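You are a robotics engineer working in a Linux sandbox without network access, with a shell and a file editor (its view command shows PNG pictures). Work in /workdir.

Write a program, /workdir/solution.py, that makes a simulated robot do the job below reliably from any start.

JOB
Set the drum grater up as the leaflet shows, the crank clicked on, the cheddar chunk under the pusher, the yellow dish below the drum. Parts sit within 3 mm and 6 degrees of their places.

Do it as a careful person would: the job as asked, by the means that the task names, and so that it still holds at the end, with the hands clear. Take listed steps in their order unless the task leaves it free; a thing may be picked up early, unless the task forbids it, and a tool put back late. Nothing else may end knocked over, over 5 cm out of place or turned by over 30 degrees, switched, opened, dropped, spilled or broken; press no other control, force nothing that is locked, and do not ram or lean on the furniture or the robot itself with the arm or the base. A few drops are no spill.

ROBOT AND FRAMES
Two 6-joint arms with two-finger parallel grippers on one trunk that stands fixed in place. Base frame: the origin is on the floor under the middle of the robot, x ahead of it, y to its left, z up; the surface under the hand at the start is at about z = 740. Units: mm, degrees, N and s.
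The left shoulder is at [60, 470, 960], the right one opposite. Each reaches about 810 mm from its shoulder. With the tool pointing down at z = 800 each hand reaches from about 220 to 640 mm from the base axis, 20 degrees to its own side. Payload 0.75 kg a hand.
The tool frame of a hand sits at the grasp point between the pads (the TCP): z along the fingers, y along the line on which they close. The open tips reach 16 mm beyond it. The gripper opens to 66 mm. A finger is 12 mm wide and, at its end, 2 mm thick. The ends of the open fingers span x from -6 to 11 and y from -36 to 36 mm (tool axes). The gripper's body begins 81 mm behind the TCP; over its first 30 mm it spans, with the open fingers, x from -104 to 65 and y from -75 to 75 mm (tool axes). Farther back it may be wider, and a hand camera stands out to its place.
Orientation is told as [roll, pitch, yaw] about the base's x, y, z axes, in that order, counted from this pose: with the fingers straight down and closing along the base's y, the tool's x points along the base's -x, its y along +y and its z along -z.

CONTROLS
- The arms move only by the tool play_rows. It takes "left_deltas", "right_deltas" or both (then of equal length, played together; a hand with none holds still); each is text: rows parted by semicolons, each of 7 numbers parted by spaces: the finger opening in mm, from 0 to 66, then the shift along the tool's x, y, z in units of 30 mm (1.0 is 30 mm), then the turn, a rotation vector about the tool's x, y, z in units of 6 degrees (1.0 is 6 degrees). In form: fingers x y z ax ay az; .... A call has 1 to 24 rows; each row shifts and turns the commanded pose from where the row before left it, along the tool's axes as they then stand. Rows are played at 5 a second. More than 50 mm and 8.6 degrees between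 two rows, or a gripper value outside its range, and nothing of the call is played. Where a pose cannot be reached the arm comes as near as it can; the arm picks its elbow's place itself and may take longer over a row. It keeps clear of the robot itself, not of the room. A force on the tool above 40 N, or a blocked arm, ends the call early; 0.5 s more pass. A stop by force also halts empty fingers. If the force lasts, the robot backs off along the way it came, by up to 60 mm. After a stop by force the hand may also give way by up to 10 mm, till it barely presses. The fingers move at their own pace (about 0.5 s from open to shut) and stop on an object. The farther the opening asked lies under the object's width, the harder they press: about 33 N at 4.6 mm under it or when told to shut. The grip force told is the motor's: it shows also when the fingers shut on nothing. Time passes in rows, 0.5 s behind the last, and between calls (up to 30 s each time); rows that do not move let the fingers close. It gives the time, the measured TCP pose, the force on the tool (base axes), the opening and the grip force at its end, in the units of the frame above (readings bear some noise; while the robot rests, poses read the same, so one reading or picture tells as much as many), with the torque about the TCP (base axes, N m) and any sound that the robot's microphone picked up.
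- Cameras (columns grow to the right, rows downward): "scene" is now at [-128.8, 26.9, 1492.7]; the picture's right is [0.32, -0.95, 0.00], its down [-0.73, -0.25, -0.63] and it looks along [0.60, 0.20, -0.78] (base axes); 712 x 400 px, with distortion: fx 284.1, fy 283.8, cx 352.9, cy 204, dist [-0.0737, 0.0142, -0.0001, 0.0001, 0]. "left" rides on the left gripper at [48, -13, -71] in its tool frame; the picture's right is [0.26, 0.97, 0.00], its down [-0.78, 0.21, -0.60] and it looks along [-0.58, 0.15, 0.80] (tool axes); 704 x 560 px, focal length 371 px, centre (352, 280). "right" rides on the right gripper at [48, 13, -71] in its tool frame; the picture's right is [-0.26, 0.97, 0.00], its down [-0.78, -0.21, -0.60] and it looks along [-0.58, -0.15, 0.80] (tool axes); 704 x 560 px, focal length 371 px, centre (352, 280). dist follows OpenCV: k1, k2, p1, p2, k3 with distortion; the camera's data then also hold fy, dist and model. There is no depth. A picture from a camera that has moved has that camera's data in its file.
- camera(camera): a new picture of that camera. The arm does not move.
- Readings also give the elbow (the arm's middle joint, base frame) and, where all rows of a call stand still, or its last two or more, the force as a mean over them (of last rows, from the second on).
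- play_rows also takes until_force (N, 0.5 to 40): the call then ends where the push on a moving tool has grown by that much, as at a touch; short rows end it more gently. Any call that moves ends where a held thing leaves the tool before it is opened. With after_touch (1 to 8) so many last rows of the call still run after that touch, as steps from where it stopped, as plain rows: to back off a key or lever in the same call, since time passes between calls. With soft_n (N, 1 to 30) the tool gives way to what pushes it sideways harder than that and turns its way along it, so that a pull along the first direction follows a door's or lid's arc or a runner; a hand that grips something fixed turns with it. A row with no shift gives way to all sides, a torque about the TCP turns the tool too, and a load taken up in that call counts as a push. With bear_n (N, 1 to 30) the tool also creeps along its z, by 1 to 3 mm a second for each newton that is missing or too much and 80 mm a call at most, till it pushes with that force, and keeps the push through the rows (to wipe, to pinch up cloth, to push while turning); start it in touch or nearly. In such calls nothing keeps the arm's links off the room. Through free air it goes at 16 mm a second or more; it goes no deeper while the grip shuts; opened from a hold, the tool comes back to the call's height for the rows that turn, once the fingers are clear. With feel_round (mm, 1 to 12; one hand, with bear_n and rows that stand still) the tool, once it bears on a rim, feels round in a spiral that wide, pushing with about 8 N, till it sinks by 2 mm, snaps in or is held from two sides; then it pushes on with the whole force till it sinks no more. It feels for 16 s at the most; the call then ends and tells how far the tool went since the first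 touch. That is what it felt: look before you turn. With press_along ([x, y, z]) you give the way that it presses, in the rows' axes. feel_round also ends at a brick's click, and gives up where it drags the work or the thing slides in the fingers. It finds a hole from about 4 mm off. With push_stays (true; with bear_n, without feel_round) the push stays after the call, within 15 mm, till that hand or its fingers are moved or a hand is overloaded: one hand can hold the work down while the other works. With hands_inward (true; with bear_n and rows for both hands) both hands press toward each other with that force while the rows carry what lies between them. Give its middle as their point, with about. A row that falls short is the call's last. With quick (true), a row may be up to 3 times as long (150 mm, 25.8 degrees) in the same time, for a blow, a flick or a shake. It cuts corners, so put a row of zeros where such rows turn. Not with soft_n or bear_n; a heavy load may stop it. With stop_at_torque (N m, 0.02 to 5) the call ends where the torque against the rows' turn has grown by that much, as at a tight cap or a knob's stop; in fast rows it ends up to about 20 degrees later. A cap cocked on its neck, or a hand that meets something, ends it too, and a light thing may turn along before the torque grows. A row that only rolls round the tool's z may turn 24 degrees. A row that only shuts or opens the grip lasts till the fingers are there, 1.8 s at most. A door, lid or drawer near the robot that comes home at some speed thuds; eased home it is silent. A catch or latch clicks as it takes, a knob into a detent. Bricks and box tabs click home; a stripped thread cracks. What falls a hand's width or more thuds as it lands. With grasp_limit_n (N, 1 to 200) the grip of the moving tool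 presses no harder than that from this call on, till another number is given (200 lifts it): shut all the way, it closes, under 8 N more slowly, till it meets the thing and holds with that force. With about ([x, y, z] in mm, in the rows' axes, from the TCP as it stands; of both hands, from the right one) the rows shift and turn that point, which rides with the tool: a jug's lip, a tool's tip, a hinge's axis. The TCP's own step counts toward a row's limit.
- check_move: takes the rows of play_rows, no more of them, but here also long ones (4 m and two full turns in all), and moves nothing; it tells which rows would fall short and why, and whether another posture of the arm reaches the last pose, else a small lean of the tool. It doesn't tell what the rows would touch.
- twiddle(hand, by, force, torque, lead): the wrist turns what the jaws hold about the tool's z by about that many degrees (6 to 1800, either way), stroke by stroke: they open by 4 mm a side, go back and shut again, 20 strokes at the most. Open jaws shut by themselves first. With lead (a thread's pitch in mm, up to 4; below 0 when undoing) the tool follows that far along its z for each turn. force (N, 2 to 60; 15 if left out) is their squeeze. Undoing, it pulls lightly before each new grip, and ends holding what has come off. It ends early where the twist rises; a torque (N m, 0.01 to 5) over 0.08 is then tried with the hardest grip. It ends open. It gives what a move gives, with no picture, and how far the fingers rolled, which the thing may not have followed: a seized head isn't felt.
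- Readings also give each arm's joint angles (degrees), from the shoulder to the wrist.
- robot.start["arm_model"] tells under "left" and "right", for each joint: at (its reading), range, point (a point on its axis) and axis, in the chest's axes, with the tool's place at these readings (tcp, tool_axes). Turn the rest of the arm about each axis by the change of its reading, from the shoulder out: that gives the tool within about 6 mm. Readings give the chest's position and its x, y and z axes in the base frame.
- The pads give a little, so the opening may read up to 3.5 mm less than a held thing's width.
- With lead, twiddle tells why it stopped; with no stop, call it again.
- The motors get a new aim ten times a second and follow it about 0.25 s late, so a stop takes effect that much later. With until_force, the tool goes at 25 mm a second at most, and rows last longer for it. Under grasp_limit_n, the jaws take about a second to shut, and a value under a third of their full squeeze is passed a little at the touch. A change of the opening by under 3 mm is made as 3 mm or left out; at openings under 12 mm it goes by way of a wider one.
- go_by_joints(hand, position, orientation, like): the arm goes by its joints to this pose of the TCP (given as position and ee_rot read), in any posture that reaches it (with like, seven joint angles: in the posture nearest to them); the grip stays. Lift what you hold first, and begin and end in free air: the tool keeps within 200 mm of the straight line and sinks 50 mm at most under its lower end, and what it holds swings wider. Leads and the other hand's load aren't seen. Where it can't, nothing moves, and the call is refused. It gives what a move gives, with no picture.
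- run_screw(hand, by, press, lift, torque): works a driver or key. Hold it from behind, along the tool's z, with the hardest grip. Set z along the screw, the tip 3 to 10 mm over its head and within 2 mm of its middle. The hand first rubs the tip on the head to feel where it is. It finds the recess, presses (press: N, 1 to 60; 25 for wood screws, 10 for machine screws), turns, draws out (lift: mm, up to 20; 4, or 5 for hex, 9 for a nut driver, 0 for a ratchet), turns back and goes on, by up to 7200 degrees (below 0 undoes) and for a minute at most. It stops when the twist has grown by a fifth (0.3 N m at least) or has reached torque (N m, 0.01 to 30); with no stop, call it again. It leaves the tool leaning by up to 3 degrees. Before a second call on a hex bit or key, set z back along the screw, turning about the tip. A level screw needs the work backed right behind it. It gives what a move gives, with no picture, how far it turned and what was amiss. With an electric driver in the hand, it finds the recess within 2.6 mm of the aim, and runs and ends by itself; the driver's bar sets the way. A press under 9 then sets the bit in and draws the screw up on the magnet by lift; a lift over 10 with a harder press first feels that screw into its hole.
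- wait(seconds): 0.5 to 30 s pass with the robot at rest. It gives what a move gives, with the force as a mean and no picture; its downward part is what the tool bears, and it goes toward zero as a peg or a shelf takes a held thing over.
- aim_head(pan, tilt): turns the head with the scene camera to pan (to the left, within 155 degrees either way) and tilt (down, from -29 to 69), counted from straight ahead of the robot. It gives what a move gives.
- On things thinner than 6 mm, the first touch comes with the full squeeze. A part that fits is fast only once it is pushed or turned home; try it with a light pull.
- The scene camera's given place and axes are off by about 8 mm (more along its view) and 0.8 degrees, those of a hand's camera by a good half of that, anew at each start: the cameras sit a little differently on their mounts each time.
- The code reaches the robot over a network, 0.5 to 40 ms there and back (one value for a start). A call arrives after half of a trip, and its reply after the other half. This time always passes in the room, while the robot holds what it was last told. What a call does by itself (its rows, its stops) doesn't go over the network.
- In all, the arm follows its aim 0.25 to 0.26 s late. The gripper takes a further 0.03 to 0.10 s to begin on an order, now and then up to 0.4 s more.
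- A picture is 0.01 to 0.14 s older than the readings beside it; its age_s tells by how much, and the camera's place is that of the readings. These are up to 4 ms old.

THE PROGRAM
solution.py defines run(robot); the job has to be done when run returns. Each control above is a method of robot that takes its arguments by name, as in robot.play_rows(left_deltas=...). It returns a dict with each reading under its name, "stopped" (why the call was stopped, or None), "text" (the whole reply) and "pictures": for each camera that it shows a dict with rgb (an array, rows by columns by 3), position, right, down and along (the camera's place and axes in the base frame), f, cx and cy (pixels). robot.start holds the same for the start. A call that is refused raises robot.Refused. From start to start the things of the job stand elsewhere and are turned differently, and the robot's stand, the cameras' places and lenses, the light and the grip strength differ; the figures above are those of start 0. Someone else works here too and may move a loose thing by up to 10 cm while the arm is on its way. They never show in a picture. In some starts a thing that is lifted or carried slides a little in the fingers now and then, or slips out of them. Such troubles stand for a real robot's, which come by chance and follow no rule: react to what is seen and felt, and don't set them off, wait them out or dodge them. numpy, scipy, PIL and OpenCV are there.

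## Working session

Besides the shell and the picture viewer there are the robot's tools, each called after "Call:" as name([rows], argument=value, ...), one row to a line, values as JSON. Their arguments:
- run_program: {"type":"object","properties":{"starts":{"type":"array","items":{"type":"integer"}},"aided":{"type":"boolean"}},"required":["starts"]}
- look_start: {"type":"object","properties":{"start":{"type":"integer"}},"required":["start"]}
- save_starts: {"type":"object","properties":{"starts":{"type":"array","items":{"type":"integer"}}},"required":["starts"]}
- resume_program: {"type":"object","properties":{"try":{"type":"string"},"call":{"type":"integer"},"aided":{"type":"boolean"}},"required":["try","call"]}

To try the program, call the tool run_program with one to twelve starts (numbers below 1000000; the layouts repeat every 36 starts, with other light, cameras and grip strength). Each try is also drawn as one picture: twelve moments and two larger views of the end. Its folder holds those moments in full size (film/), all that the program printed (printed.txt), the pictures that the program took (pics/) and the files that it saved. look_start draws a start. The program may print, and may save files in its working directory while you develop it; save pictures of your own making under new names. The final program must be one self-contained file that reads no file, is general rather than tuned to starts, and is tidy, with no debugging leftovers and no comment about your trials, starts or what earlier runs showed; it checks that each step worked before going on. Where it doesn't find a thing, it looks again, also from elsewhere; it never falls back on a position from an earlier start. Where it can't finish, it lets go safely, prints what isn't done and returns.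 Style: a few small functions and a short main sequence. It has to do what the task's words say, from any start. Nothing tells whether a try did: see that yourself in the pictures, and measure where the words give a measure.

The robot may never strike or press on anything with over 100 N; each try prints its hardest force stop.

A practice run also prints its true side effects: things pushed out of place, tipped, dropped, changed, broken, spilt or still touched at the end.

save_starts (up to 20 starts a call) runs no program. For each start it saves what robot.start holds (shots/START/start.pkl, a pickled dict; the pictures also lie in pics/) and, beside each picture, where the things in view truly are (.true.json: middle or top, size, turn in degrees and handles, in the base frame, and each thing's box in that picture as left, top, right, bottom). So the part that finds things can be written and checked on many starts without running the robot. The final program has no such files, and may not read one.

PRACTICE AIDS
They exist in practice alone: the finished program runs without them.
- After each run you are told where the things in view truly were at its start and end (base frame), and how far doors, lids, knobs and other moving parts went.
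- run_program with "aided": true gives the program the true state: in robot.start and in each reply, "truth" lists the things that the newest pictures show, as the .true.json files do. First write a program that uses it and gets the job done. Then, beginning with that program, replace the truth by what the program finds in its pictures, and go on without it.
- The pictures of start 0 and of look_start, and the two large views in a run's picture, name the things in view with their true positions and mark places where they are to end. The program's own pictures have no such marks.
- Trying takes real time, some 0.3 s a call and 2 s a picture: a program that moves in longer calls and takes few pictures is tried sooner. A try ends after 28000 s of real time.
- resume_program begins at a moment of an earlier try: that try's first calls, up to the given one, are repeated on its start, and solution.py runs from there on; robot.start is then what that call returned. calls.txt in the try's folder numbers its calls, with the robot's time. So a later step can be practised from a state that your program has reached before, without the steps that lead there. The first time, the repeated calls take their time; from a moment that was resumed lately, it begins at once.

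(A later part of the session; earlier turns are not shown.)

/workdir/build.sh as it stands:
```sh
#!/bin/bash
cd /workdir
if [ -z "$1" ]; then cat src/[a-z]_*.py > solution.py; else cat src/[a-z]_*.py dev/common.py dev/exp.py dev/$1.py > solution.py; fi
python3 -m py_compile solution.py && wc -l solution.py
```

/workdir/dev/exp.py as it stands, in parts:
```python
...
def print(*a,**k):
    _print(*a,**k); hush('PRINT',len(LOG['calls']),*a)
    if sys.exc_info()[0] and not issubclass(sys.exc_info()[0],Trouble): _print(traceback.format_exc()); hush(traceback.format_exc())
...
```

```bash
cd /workdir && ls runs/058_start332/pics | grep png | awk -F_ '$1>=550' | tr '\n' ' ' | cut -c1-3500; cat show.py | head -40
```

```text
1003_left.png 1007_left.png 1010_left.png 1012_left.png 1017_left.png 1019_left.png 1024_right.png 1025_left.png 1040_left.png 1042_right.png 1043_left.png 1059_left.png 1063_right.png 1064_left.png 1079_left.png 1081_right.png 1082_left.png 1102_left.png 1105_right.png 1106_left.png 1110_right.png 1112_right.png 1114_right.png 1121_right.png 1125_right.png 1130_right.png 1134_left.png 1136_left.png 1143_left.png 1145_left.png 1150_left.png 1153_right.png 1155_right.png 1160_right.png 1164_right.png 1169_left.png 1170_right.png 1175_left.png 1177_left.png 1182_left.png 1183_right.png 1191_right.png 1202_right.png 1206_scene.png 1208_left.png 1210_left.png 1214_left.png 1218_right.png 1221_right.png 1225_right.png 555_scene.png 557_left.png 559_left.png 563_left.png 567_right.png 570_right.png 576_right.png 580_right.png 583_left.png 585_left.png 598_right.png 602_left.png 604_left.png 616_right.png 621_left.png 623_left.png 633_right.png 637_scene.png 639_left.png 641_left.png 645_left.png 649_right.png 652_right.png 656_right.png 661_right.png 664_right.png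 667_right.png 671_left.png 673_left.png 680_left.png 682_left.png 685_right.png 686_left.png 714_left.png 717_right.png 718_left.png 722_left.png 728_scene.png 730_left.png 732_left.png 736_left.png 740_right.png 743_right.png 747_right.png 752_right.png 755_left.png 757_left.png 763_left.png 764_left.png 765_left.png 766_left.png 774_scene.png 776_left.png 778_left.png 782_left.png 786_right.png 789_right.png 793_right.png 797_left.png 800_left.png 804_left.png 806_left.png 811_left.png 814_left.png 818_right.png 819_left.png 833_left.png 835_right.png 836_left.png 851_left.png 855_right.png 856_left.png 871_left.png 873_right.png 874_left.png 889_left.png 893_right.png 894_left.png 909_left.png 911_right.png 912_left.png 925_left.png 929_right.png 931_right.png 932_left.png 949_left.png 951_right.png 952_left.png 965_left.png 967_left.png 972_left.png 977_left.png 980_scene.png 982_left.png 984_left.png 988_left.png 992_right.png 995_right.png 999_right.png 
# show.py run n1,n2,... [part to centre on|-] [size] [cols] [raw]
from lib import *
r=sys.argv[1]; L=loadlog(r); part=sys.argv[3] if len(sys.argv)>3 else '-'; size=int(sys.argv[4]) if len(sys.argv)>4 else 400; cols=int(sys.argv[5]) if len(sys.argv)>5 else 3
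ns=[p['n'] for p in L['pics']]
if sys.argv[2]=='l':
    for k,p in enumerate(L['pics']): print(p['n'],p['camera'],' '.join(f'{n[:3]}{q:.2f}' for kk,n,q,_ in L['tracks'] if kk==k and q is not None))
    sys.exit()
a=sys.argv[2]; sel=[k for k,n in enumerate(ns) if (int(a.split('-')[0])<=n<=int(a.split('-')[1]) if '-' in a else n in list(map(int,a.split(','))))]
ims=[]
for k in sel:
    w,pic=loadpic(r,L,k); Q={}
    for kk,n,q,v in L['tracks']:
        if kk==k: w.add_part(n,w.pose(pic.camera)@v,[0]*6); Q[n]=q
    if part=='-': sc=size/560; im=draw(w,pic,None if len(sys.argv)<7 else [''][:0] or None,sc) if len(sys.argv)<7 else cv2.resize(pic.rgb[...,::-1].copy(),None,fx=sc,fy=sc); c=None
    else:
        P=placed(w.pose(part,pic.camera),SHAPES[part].centre[None])[0]; rad=SHAPES[part].radius*1.25*pic.f/max(P[2],80); sc=min(size/2/rad,4); c=pic.project(P)*sc
        im=draw(w,pic,None,sc) if len(sys.argv)<7 else cv2.resize(pic.rgb[...,::-1].copy(),None,fx=sc,fy=sc,interpolation=cv2.INTER_CUBIC)
    up=w.pose(pic.camera)[2,:2]; ang=np.degrees(np.arctan2(up[0],-up[1]))
    if c is None: c=np.array(im.shape[1::-1])/2; ang=np.round(ang/180)*180; out=im.shape[1::-1]
    else: out=(size,size)
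    M=cv2.getRotationMatrix2D(tuple(map(float,c)),float(ang),1); M[:,2]+=np.array(out)/2-c; im=cv2.warpAffine(im,M,out)
    cv2.putText(im,f"{pic.n} {pic.camera[0]} "+' '.join(f'{n[:3]}{q:.2f}' for n,q in Q.items() if q is not None and (part=='-' or n in(part,SEATS.get(part,SEATS['dish']).host))),(4,14),0,.45,(0,255,0),1,cv2.LINE_AA); ims.append(im)
sheet(ims,cols)
```

```bash
cd /workdir && cat > sheetp.py <<'E'
import sys,cv2,glob,numpy as np
r=sys.argv[1]; ns=sys.argv[2].split(','); cols=int(sys.argv[3]); w=int(sys.argv[4]); ims=[]
for n in ns:
    f=glob.glob(f'runs/{r}/pics/{int(n):03d}_*.png')[0]; im=cv2.imread(f); h=int(w*560/704); im=cv2.resize(im,(w,h),interpolation=cv2.INTER_AREA)
    cv2.putText(im,f.split('/')[-1][:-4],(4,14),0,.5,(0,255,0),1,cv2.LINE_AA); ims.append(im)
while len(ims)%cols: ims.append(ims[0]*0)
cv2.imwrite('v/a.png',np.vstack([np.hstack(ims[i:i+cols]) for i in range(0,len(ims),cols)]))
E
python3 sheetp.py 058_start332 580,585,598,616,633,661,664,667,673,682,685,686 4 440
```

```text
(no output)
```

View /workdir/v/a.png

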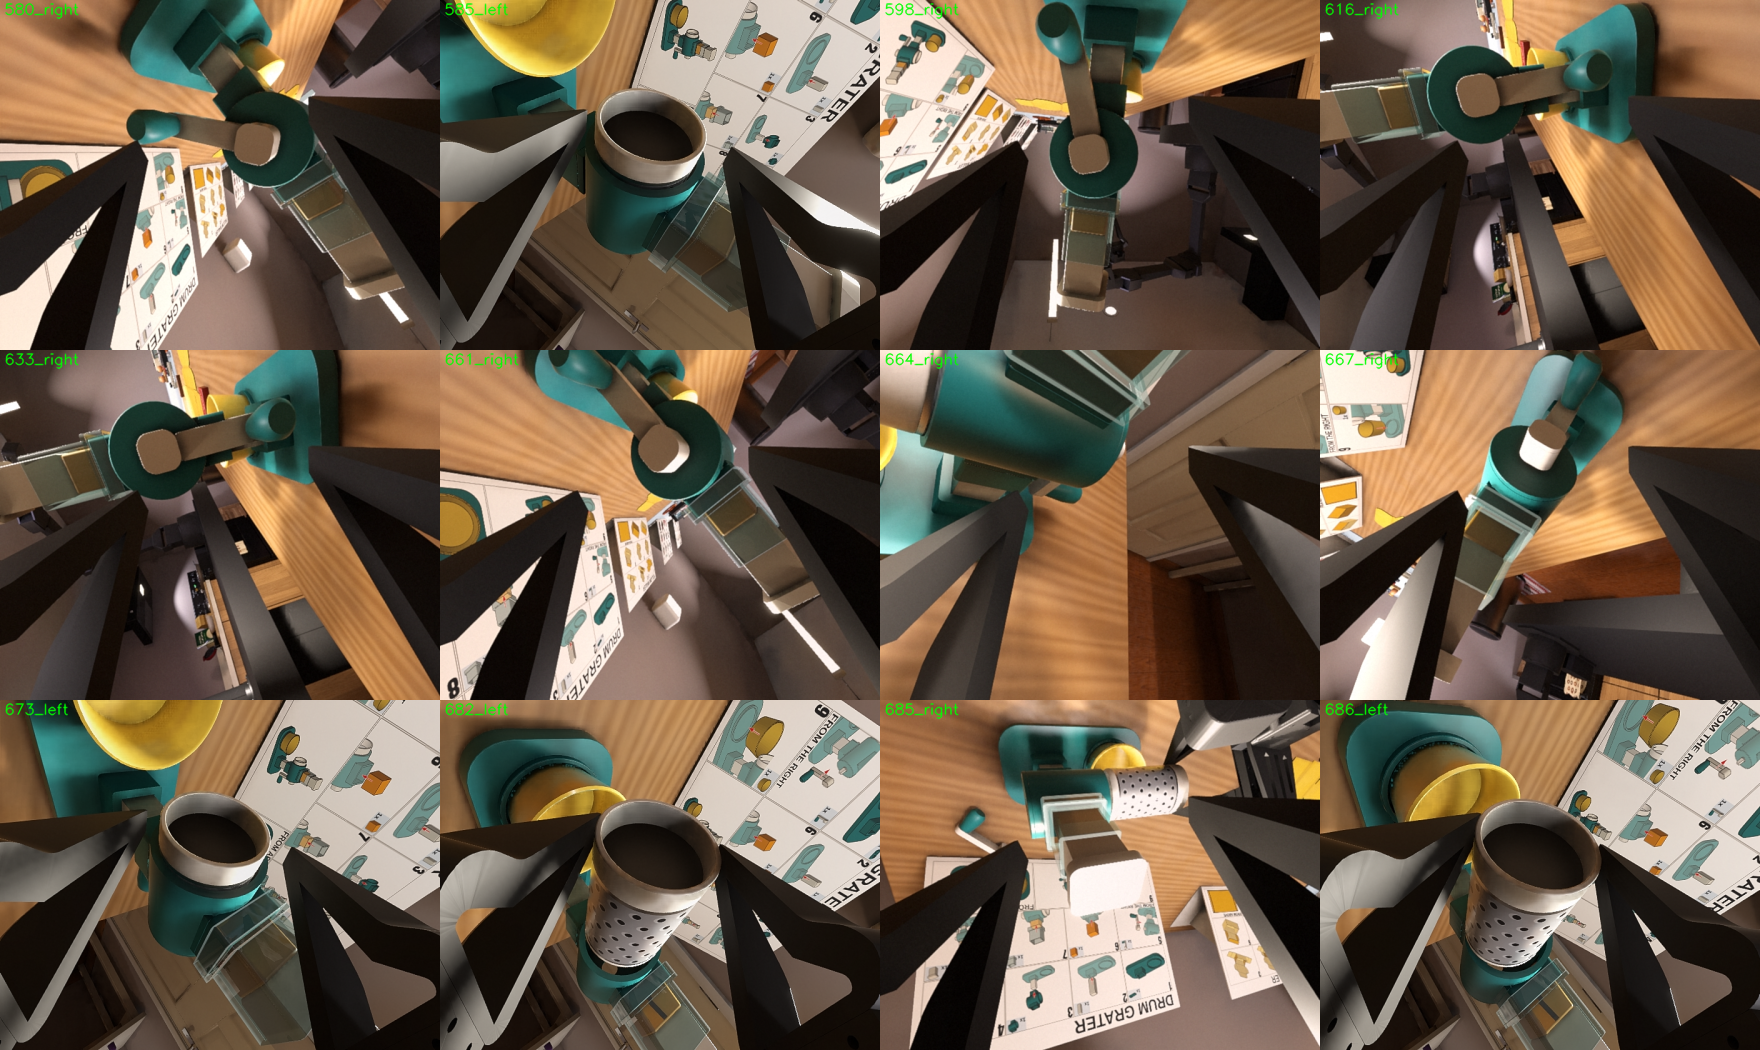

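```bash
cd /workdir && grep -n "Seat\b\|slack" src/c_parts.py && sed -n '/^@dataclass/,$p' src/c_parts.py && cat src/d_belief.py && cat dev/main.py dev/common.py && ./build.sh main
```

```text
93:class Seat:
96:    It comes from the direction out, and counts as home within the slack: in that direction and in all.
105:    slack: tuple = (2.5, 3.5)
114:    "column": Seat("base", shift(40, 0, 16), 24, (0.15, 0.15, 0.2, 0.4, 0.4, 0.4)),
115:    "housing": Seat("column", shift(z=55), 20, (0.2, 0.2, 0.3, 0.6, 0.6, 0.6)),
116:    "drum": Seat("housing", shift(-54.4, 0, 55) @ turn(y=90), 76, (0.4, 0.4, 0.8, 0.4, 0.4, 3), out=(-1, 0, 0),
118:    "crank": Seat("drum", shift(z=96), 14, (0.3, 0.3, 0.5, 1, 1, 3), spins=(0, 90, 180, 270)),
119:    "cheddar": Seat("housing", shift(z=83), 18, (1, 1.3, 0.8, 6, 2, 2), slack=(4, 7)),
120:    "chute": Seat("housing", shift(z=89), 36, (0.4, 0.4, 0.3, 0.4, 0.4, 1)),
121:    "pusher": Seat("chute", shift(z=36), 24, (0.6, 0.6, 1, 1.2, 1.2, 1.2)),
122:    "dish": Seat("base", shift(-50, 0, 15.8), 3.5, (2, 2, 0.5, 1, 1, 3), aside=(-25, 0, 0)),
@dataclass
class Pinch:
    """A place to grip: the pads' frame, the width, how far the tips reach beyond, and whether it suits seating."""
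    frame: np.ndarray
    width: float
    tip: float
    cost: float = 0.0
    seats: bool = True


def box_pinches(x, y, heights, tip, cost=0.0, seats=True):
    """Pinches across both widths of a box."""
    return [Pinch(shift(z=z) @ turn(z=angle), width, tip, cost, seats)
            for z in heights for angle, width in ((90, x), (0, y))]


def round_pinches(frame, width, tip, cost=0.0, seats=True):
    return [Pinch(frame @ turn(z=angle), width, tip, cost, seats) for angle in range(0, 180, 15)]


PINCHES = {
    "base": [Pinch(shift(40, 0, 34) @ turn(z=90), 44.3, 9), Pinch(shift(40, 0, 34), 40.3, 9),
             *(Pinch(shift(-50) @ turn(z=angle) @ shift(0, 38.3, 22), 3.4, 2, 12) for angle in range(0, 360, 15))],
    "column": box_pinches(30, 26, [18, 37.5, 57], 12) + box_pinches(30, 26, [8, 67], 5, 2, False),
    "housing": [Pinch(shift(z=96) @ turn(z=90), 49.7, 7), Pinch(shift(z=93), 41.6, 9),
                *box_pinches(41.7, 38, [10], 8, 1)],
    "drum": round_pinches(shift(z=4), 55.6, 6, 1) + [pinch for z in (30, 50, 68)
                                                      for pinch in round_pinches(shift(z=z), 55.6, 9, seats=False)],
    "crank": [Pinch(shift(z=15) @ turn(z=90), 24.2, 6), Pinch(shift(z=12), 24.2, 8),
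              *(Pinch(shift(x, y, width / 2) @ turn(x=90), width, 6, cost, False) for x, y, width, cost in
                [(34, 0, 9, 0), (34, -3, 9, 1), (34, 3, 9, 1), (0, -5, 18.9, 1), (0, 5, 18.9, 1)]),
              *round_pinches(shift(68.2, 0, 34), 22, 7, 0.5, False)],
    "cheddar": box_pinches(38, 30, [9, 21, 33], 9),
    "chute": box_pinches(48.9, 40.9, [30, 46], 12),
    "pusher": box_pinches(52, 44, [61], 7) + box_pinches(40.4, 32.1, [22, 42], 10, 0.3),
    "dish": [Pinch(turn(z=angle) @ shift(0, 39.7, 33) @ turn(x=-11.5), 4, 9) for angle in range(0, 360, 20)],
}


def box_turns(height=None):
    """The turns that leave a box as it was; given its height, also those that swap its ends."""
    turns = turn(z=[0, 180])
    return turns if height is None else np.r_[turns, turns @ shift(z=height) @ turn(x=180)]


SYMMETRIES = {"base": turn(z=[0]), "housing": turn(z=[0]), "crank": turn(z=[0]), "column": box_turns(75),
              "cheddar": box_turns(42), "chute": box_turns(), "pusher": box_turns(), "drum": turn(z=[0, 90, 180, 270]),
              "dish": turn(z=np.arange(0, 360, 20)), "leaflet": turn(z=[0])}
LOOKALIKES = {"housing": turn(z=[0, 180]), "drum": turn(z=np.arange(-42, 48, 6)), "crank": turn(z=np.arange(0, 360, 5))}


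@dataclass
class Seat:
    """Where a part belongs in its host, how far it is guided on its way there, and how much play it then has.

    It comes from the direction out, and counts as home within the slack: in that direction and in all.
    """
    host: str
    pose: np.ndarray
    depth: float
    play: tuple
    out: tuple = (0, 0, 1)
    aside: tuple = (0, 0, 0)
    spins: tuple = (0,)
    slack: tuple = (2.5, 3.5)

    @property
    def entry(self):
        """The offset from the seat at which the free way ends."""
        return np.multiply(self.out, self.depth + 25) + self.aside


SEATS = {
    "column": Seat("base", shift(40, 0, 16), 24, (0.15, 0.15, 0.2, 0.4, 0.4, 0.4)),
    "housing": Seat("column", shift(z=55), 20, (0.2, 0.2, 0.3, 0.6, 0.6, 0.6)),
    "drum": Seat("housing", shift(-54.4, 0, 55) @ turn(y=90), 76, (0.4, 0.4, 0.8, 0.4, 0.4, 3), out=(-1, 0, 0),
                 spins=tuple(range(0, 90, 15))),
    "crank": Seat("drum", shift(z=96), 14, (0.3, 0.3, 0.5, 1, 1, 3), spins=(0, 90, 180, 270)),
    "cheddar": Seat("housing", shift(z=83), 18, (1, 1.3, 0.8, 6, 2, 2), slack=(4, 7)),
    "chute": Seat("housing", shift(z=89), 36, (0.4, 0.4, 0.3, 0.4, 0.4, 1)),
    "pusher": Seat("chute", shift(z=36), 24, (0.6, 0.6, 1, 1.2, 1.2, 1.2)),
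    "dish": Seat("base", shift(-50, 0, 15.8), 3.5, (2, 2, 0.5, 1, 1, 3), aside=(-25, 0, 0)),
}


def seat_poses(name, seat):
    """All poses in which a part sits right in its host."""
    return (seat.pose @ turn(z=seat.spins)[:, None] @ SYMMETRIES[name]).reshape(-1, 4, 4)


def stack_on(base):
    """The poses of all parts of the finished grater."""
    poses = {"base": base}
    for name, seat in SEATS.items():
        poses[name] = poses[seat.host] @ seat.pose
    return poses


def grounded(name, pose):
    """The pose, shifted so that the part's middle is over the origin and its lowest point at height zero."""
    x, y, _ = placed(pose, SHAPES[name].centre[None])[0]
    return shift(-x, -y, -placed(pose, SHAPES[name].corners)[:, 2].min()) @ pose


@cache
def rests_of(name):
    """Grounded poses in which a part lies still on a level top; the one on its foot comes first."""
    shape, found = SHAPES[name], []
    corners = shape.corners - shape.surface[0].mean(0)
    for down in np.unique(ConvexHull(corners).equations[:, :3].round(4), axis=0):
        pose = np.eye(4)
        pose[:3, :3] = Rotation.align_vectors([0, 0, -1], down)[0].as_matrix()
        feet = placed(pose, corners)
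        height = -feet[:, 2].min()
        margin = -ConvexHull(feet[feet[:, 2] < 0.3 - height, :2], qhull_options="QJ").equations[:, 2].max()
        found.append((margin / height + 100 * (down[2] < -0.999), down, grounded(name, pose)))
    rests = []
    for steadiness, down, pose in sorted(found, key=lambda entry: -entry[0]):
        if steadiness > 0.09 and all((SYMMETRIES[name][:, :3, :3] @ down @ rest[2, :3]).min() > -0.7 for rest in rests):
            rests.append(pose)
    return np.array(rests)


# --------------------------------------------------------------------------------------------------------------- belief

@dataclass
class Frame:
    parent: str
    slot: slice
    rest: np.ndarray
    error: np.ndarray = field(default_factory=lambda: np.eye(4))


class Belief:
    """A tree of frames that hang from the room, with one covariance over the errors of all of them."""

    def __init__(self):
        self.frames, self.cov = {}, np.zeros((0, 0))

    def put(self, name, parent, pose, sigma):
        """Sets a frame afresh, independent of all others."""
        if name in self.frames:
            slot = self.frames[name].slot
        else:
            slot = slice(len(self.cov), len(self.cov) + 6)
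            self.cov = np.pad(self.cov, (0, 6))
        self.frames[name] = Frame(parent, slot, pose)
        self.cov[slot], self.cov[:, slot] = 0, 0
        self.loosen(name, sigma)

    def loosen(self, name, sigma, axes_of=None):
        """Adds uncertainty to a frame, along its own axes or those of the pose axes_of."""
        slot = self.frames[name].slot
        carry = np.eye(6) if axes_of is None else adjoint(inv(self.pose(name)) @ axes_of)
        self.cov[slot, slot] += carry @ np.diag(np.square(sigma)) @ carry.T

    def fade(self, name, keep, sigma):
        """Forgets part of a frame's error."""
        frame = self.frames[name]
        frame.error = se3(keep * log6(frame.error))
        self.cov[frame.slot] *= keep
        self.cov[:, frame.slot] *= keep
        self.loosen(name, np.multiply(sigma, np.sqrt(1 - keep ** 2)))

    def move(self, name, step):
        """Moves a frame by a step along its own axes."""
        frame, carry = self.frames[name], adjoint(inv(step))
        frame.rest, frame.error = frame.rest @ frame.error @ step, np.eye(4)
        self.cov[frame.slot] = carry @ self.cov[frame.slot]
        self.cov[:, frame.slot] = self.cov[:, frame.slot] @ carry.T

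    def chain(self, name):
        """A frame's pose in the room, and how its twist depends on the errors."""
        pose, jacobian = np.eye(4), np.zeros((6, len(self.cov)))
        while name != "room":
            frame = self.frames[name]
            jacobian[:, frame.slot] = adjoint(inv(pose))
            pose, name = frame.rest @ frame.error @ pose, frame.parent
        return pose, jacobian

    def pose(self, name, seen_from="room"):
        if seen_from != "room":
            return inv(self.pose(seen_from)) @ self.pose(name)
        frame = self.frames.get(name)
        return np.eye(4) if name == "room" else self.pose(frame.parent) @ frame.rest @ frame.error

    def relative(self, name, seen_from):
        """Pose of one frame in another, with its jacobian and covariance."""
        (pose, jacobian), (origin, origin_jacobian) = self.chain(name), self.chain(seen_from)
        jacobian = jacobian - adjoint(inv(pose) @ origin) @ origin_jacobian
        return inv(origin) @ pose, jacobian, jacobian @ self.cov @ jacobian.T

    def attach(self, name, parent):
        """Hangs a frame from another parent, leaving it where it is."""
        pose, jacobian, _ = self.relative(name, parent)
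        slot = self.frames[name].slot
        self.cov[slot] = jacobian @ self.cov
        self.cov[:, slot] = self.cov @ jacobian.T
        self.frames[name] = Frame(parent, slot, pose)

    def fuse(self, jacobian, before, twist, after):
        """Takes in that a relative pose, with covariance before, is off by twist, with covariance after."""
        gain = solve(before, jacobian @ self.cov).T
        self.cov -= gain @ (before - after) @ gain.T
        self.cov = (self.cov + self.cov.T) / 2
        for frame, step in zip(self.frames.values(), se3((gain @ twist).reshape(-1, 6))):
            frame.error = frame.error @ step

    def hold_to(self, name, seen_from, pose, sigma, axes_of=None):
        """Takes in that a frame lies at this pose in another, to within sigma along its axes or those of axes_of."""
        now, jacobian, cov = self.relative(name, seen_from)
        carry = np.eye(6) if axes_of is None else adjoint(inv(self.pose(name)) @ axes_of)
        before = cov + carry @ np.diag(np.square(sigma)) @ carry.T
        self.fuse(jacobian, before, log6(inv(now) @ pose), 0 * before)


def dev(robot): main_run(robot)
# ===== DEV =====
import pickle, time, traceback, sys
np.set_printoptions(precision=2,suppress=True,linewidth=200)
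NAMES={'grater base':'base','grater housing':'housing','shredding drum':'drum','grater column':'column','cheddar chunk':'cheddar','food pusher':'pusher','feed chute':'chute','yellow dish':'dish','grater crank':'crank'}
def truthpose(t):
    n=NAMES[t['name']]; c=np.array(t['centre'])
    if n=='crank': return shift(*c)@turn(z=t['yaw'])@turn(x=t['tilt'])@shift(-33.5,0,-23)
    return shift(c[0],c[1],740)@turn(z=t['yaw'])
LOG=dict(calls=[],pics=[],tracks=[],marks=[],truth={})
def snap(w): return dict({k:(v.copy() if hasattr(v,'copy') else v) for k,v in w.__dict__.items() if k not in('frames','fixtures','margins')},margins=w.margins,frames={n:(f.parent,f.slot,f.rest.copy(),f.error.copy()) for n,f in w.frames.items()})
def unsnap(w,s):
    w.__dict__.update({k:(v.copy() if hasattr(v,'copy') else v) for k,v in s.items()}); w.frames={n:Frame(*f) for n,f in s['frames'].items()}; return w
class Spy:
    def __init__(s,robot): s.r=robot; s.start=robot.start; s.Refused=robot.Refused; s.n=0; s.note(robot.start)
    def note(s,r):
        for t in r.get('truth') or []: LOG['truth'][t['name']]=t
    def __getattr__(s,name):
        def call(**kw):
            s.n+=1; r=getattr(s.r,name)(**kw); s.note(r)
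            LOG['calls'].append((s.n,name,kw,{k:v for k,v in r.items() if k!='pictures'}))
            if r.get('pictures'): s.shot={c:{k:v for k,v in p.items() if k!='rgb'} for c,p in r['pictures'].items()}
            return r
        return call
_picture=Rig.picture
def picture(self,camera,shot=None):
    p=_picture(self,camera,shot); p.n=self.robot.n if shot is None else 0
    LOG['pics'].append(dict(n=p.n,camera=camera,shot=self.robot.shot[camera] if shot is None else {k:v for k,v in shot.items() if k!='rgb'},world=snap(self.world))); p.k=len(LOG['pics'])-1
    return p
Rig.picture=picture
_track=World.track
def track(self,name,pic,*a,**k):
    q=_track(self,name,pic,*a,**k); LOG['tracks'].append((pic.k,name,q,self.pose(name,pic.camera))); return q
World.track=track
def mark(rig,label):
    LOG['marks'].append(dict(label=label,n=rig.robot.n,world=snap(rig.world),fixtures=rig.world.fixtures.astype(np.float32),arms={h:dict(a.__dict__) for h,a in rig.arms.items()},grasps={h:vars(g) for h,g in rig.grasps.items()},clicked=rig.clicked))
    hush(f"[{rig.robot.n} t={rig.reply['t']:.0f}] == {label}")
def restore(rig,run,label):
    import glob
    m=[m for m in pickle.load(open(glob.glob(f'/workdir/runs/{run}*')[-1]+'/log.pkl','rb'))['marks'] if m['label']==label or m['n']==label][-1]
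    unsnap(rig.world,m['world']); rig.world.fixtures=m['fixtures'].astype(float); rig.grasps={h:Grasp(**g) for h,g in m['grasps'].items()}; rig.clicked=m['clicked']
    for h in SIDES: rig.arms[h].__dict__.update(m['arms'][h])
    rig.robot.n=m['n']
main_run=run
def run(robot):
    spy=Spy(robot); t=time.process_time()
    try: dev(spy)
    except Exception: traceback.print_exc(file=sys.stdout)
    finally: LOG['cpu']=time.process_time()-t; pickle.dump(LOG,open('log.pkl','wb'))
def resume(robot,run,label):
    rig=Rig(robot); restore(rig,run,label); return rig
2544 solution.py
```

Call:
run_program(starts=[332], aided=true)

```text
start 332: the program ran to its end; ended at 1084 s after 502 calls; force stops 0; side effects: none; picture: runs/059_start332/film.png
truly, at the start (base frame, mm): grater base middle [566.0, 7.0, 760.0], turned -78.0 degrees; grater column middle [428.0, -53.0, 777.0], turned -177.0 degrees; grater housing middle [584.0, 281.0, 790.0], turned 104.0 degrees; shredding drum middle [399.0, 319.0, 795.0], turned 163.0 degrees; cheddar chunk middle [554.0, 181.0, 761.0], turned 103.0 degrees; feed chute middle [376.0, -116.0, 770.0], turned -88.0 degrees; food pusher middle [619.0, -152.0, 773.0], turned 143.0 degrees; yellow dish middle [382.0, 124.0, 761.0], turned -91.0 degrees; grater crank middle [478.0, -217.0, 752.0], turned -22.0 degrees; cinnamon tin middle [485.0, 370.0, 748.0], turned 0.0 degrees
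truly, at the end (base frame, mm): grater base middle [549.0, 11.0, 760.0], turned -79.0 degrees; grater column middle [557.0, -29.0, 793.0], turned 101.0 degrees; grater housing middle [556.0, -29.0, 861.0], turned -79.0 degrees; shredding drum middle [556.0, -29.0, 865.0], turned 11.0 degrees; cheddar chunk middle [557.0, -28.0, 914.0], turned 101.0 degrees; feed chute middle [556.0, -29.0, 930.0], turned -79.0 degrees; food pusher middle [557.0, -29.0, 968.0], turned -79.0 degrees; yellow dish middle [539.0, 61.0, 777.0], turned 171.0 degrees; grater crank middle [569.0, -91.0, 831.0], turned 14.0 degrees; cinnamon tin middle [485.0, 370.0, 748.0], turned 0.0 degrees; yellow mailer right inner wall middle [441.0, 477.0, 741.0], turned to 0.0 degrees (shut 90.0, open 0.0); yellow mailer right wall top middle [441.0, 509.0, 741.0], turned to 0.0 degrees (shut 90.0, open 0.0); yellow mailer right outer wall middle [441.0, 542.0, 741.0], turned to -0.0 degrees (shut 90.0, open 0.0); yellow mailer right front ear middle [358.0, 551.0, 741.0], turned to -0.0 degrees (shut 90.0, open 0.0); yellow mailer right back ear middle [523.0, 551.0, 741.0], turned to 0.0 degrees (shut 90.0, open 0.0); yellow mailer right lid wing middle [606.0, 561.0, 741.0], turned to 0.0 degrees (shut 90.0, open 0.0)
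truly, parts that move: yellow mailer right inner wall turns from 90 (shut) to 0 (open) degrees: 0 at the start, 0 to 0 on the way, 0 at the end; yellow mailer right wall top turns from 90 (shut) to 0 (open) degrees: 0 at the start, 0 to 0 on the way, 0 at the end; yellow mailer right outer wall turns from 90 (shut) to 0 (open) degrees: -0 at the start, -0 to -0 on the way, -0 at the end; yellow mailer right front ear turns from 90 (shut) to 0 (open) degrees: -0 at the start, -0 to -0 on the way, -0 at the end; yellow mailer right back ear turns from 90 (shut) to 0 (open) degrees: 0 at the start, 0 to 0 on the way, 0 at the end; yellow mailer right lid wing turns from 90 (shut) to 0 (open) degrees: 0 at the start, 0 to 0 on the way, 0 at the end; yellow mailer front wall turns from 90 (shut) to 0 (open) degrees: 0 at the start, 0 to 0 on the way, 0 at the end
Looking again: stopped in row 4 (left hand): the held thing left the tool; the commanded pose is now the measured one.
```

```bash
cd /workdir && ls dev; cat dev/peek.py 2>/dev/null; cat > solution.py <<'E'
def run(robot):
    robot.camera(camera="scene")
E
python3 - <<'E'
import re
L=[l.split() for l in open('/workdir/runs/058_start332/calls.txt')]
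import glob
pics=sorted(glob.glob('/workdir/runs/058_start332/pics/*.png'),key=lambda f:int(f.split('/')[-1].split('_')[0]))
cams=[l for l in L if l[-1]=='camera']
print(len(cams),len(pics))
pics=[p for p in pics if not p.split('/')[-1].startswith('000')]
print(' '.join(f"{c[0]}:{p.split('/')[-1][:-4].replace('_left','L').replace('_right','R').replace('_scene','S')}" for c,p in zip(cams,pics) if 200<int(c[0])<610))
E
```

```text
common.py
e1.py
e2.py
e3.py
e4.py
e5.py
exp.py
hold.py
main.py
peek.py
r.py
stk.py
survey.py
def run(robot):
    s=robot.start; print({k:s[k] for k in ('t','left_position','left_finger_gap','right_position','right_ee_rot','right_finger_gap','stopped') if k in s})
    for c in ('right','left'):
        r=robot.camera(camera=c); print([(t['name'],t['centre'],t.get('yaw'),t.get('tilt'),t.get('size')) for t in r.get('truth') or [] if 'housing' in t['name'] or 'chedd' in t['name']])
278 281
216:251L 219:254R 220:255L 241:278L 244:281R 245:282L 248:285R 250:288R 253:291S 255:293L 257:295L 261:299L 265:304R 268:307R 272:311R 276:316R 279:319R 281:321R 287:327R 290:331R 295:336R 297:338R 299:340R 304:345R 308:350R 312:354L 313:355R 316:358L 318:360L 324:366L 325:367R 334:377R 343:386R 347:391L 349:393L 359:403R 364:409L 366:411L 371:416L 373:418L 376:421R 377:422L 387:432L 390:436R 391:437L 395:441R 399:445R 401:447R 406:452R 408:454R 412:459L 413:460R 425:472R 427:474L 428:475R 439:487R 442:490L 443:491R 448:496R 450:498R 455:503R 457:505R 461:509L 462:510R 471:520R 474:523L 475:524R 479:528L 481:530L 486:535L 488:537L 492:541R 493:542L 496:545L 499:548R 500:549L 505:555S 507:557L 509:559L 513:563L 517:567R 520:570R 525:576R 529:580R 532:583L 534:585L 546:598R 550:602L 552:604L 564:616R 568:621L 570:623L 580:633R 584:637S 586:639L 588:641L 592:645L 596:649R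 599:652R 603:656R 607:661R
```

Call:
resume_program(try="058_start332", call=603, aided=true)

```text
start 332: the program ran to its end; ended at 1362 s after 1 calls; force stops 0; side effects: none; picture: runs/060_start332/film.png
truly, at the start (base frame, mm): grater base middle [566.0, 7.0, 760.0], turned -78.0 degrees; grater column middle [428.0, -53.0, 777.0], turned -177.0 degrees; grater housing middle [584.0, 281.0, 790.0], turned 104.0 degrees; shredding drum middle [399.0, 319.0, 795.0], turned 163.0 degrees; cheddar chunk middle [554.0, 181.0, 761.0], turned 103.0 degrees; feed chute middle [376.0, -116.0, 770.0], turned -88.0 degrees; food pusher middle [619.0, -152.0, 773.0], turned 143.0 degrees; yellow dish middle [382.0, 124.0, 761.0], turned -91.0 degrees; grater crank middle [478.0, -217.0, 752.0], turned -22.0 degrees; cinnamon tin middle [485.0, 370.0, 748.0], turned 0.0 degrees
truly, at the end (base frame, mm): grater base middle [505.0, -2.0, 760.0], turned -77.0 degrees; grater column middle [514.0, -41.0, 793.0], turned -76.0 degrees; grater housing middle [514.0, -42.0, 861.0], turned -74.0 degrees; shredding drum middle [513.0, -40.0, 865.0], turned -143.0 degrees; cheddar chunk middle [515.0, -43.0, 914.0], turned 105.0 degrees; feed chute middle [515.0, -42.0, 930.0], turned -74.0 degrees; food pusher middle [516.0, -42.0, 968.0], turned 106.0 degrees; yellow dish middle [495.0, 46.0, 777.0], turned -10.0 degrees; grater crank middle [533.0, -103.0, 830.0], turned 95.0 degrees; cinnamon tin middle [485.0, 370.0, 748.0], turned 0.0 degrees; yellow mailer right inner wall middle [441.0, 477.0, 741.0], turned to 0.0 degrees (shut 90.0, open 0.0); yellow mailer right wall top middle [441.0, 509.0, 741.0], turned to 0.0 degrees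 (shut 90.0, open 0.0); yellow mailer right outer wall middle [441.0, 542.0, 741.0], turned to -0.0 degrees (shut 90.0, open 0.0); yellow mailer right front ear middle [358.0, 551.0, 741.0], turned to -0.0 degrees (shut 90.0, open 0.0); yellow mailer right back ear middle [523.0, 551.0, 741.0], turned to 0.0 degrees (shut 90.0, open 0.0); yellow mailer right lid wing middle [606.0, 561.0, 741.0], turned to 0.0 degrees (shut 90.0, open 0.0)
truly, parts that move: yellow mailer right inner wall turns from 90 (shut) to 0 (open) degrees: 0 at the start, 0 to 0 on the way, 0 at the end; yellow mailer right wall top turns from 90 (shut) to 0 (open) degrees: 0 at the start, 0 to 0 on the way, 0 at the end; yellow mailer right outer wall turns from 90 (shut) to 0 (open) degrees: -0 at the start, -0 to -0 on the way, -0 at the end; yellow mailer right front ear turns from 90 (shut) to 0 (open) degrees: -0 at the start, -0 to -0 on the way, -0 at the end; yellow mailer right back ear turns from 90 (shut) to 0 (open) degrees: 0 at the start, 0 to 0 on the way, 0 at the end; yellow mailer right lid wing turns from 90 (shut) to 0 (open) degrees: 0 at the start, 0 to 0 on the way, 0 at the end; yellow mailer front wall turns from 90 (shut) to 0 (open) degrees: 0 at the start, 0 to 0 on the way, 0 at the end
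```

```bash
cd /workdir && ./build.sh && cmp solution.py old/solution_final_c.py && echo restored && python3 sheetp.py 058_start332 354,367,377,386,391,393,403,409,422,432,441,459,474,490,509,523 4 400
```

```text
2439 solution.py
restored
```

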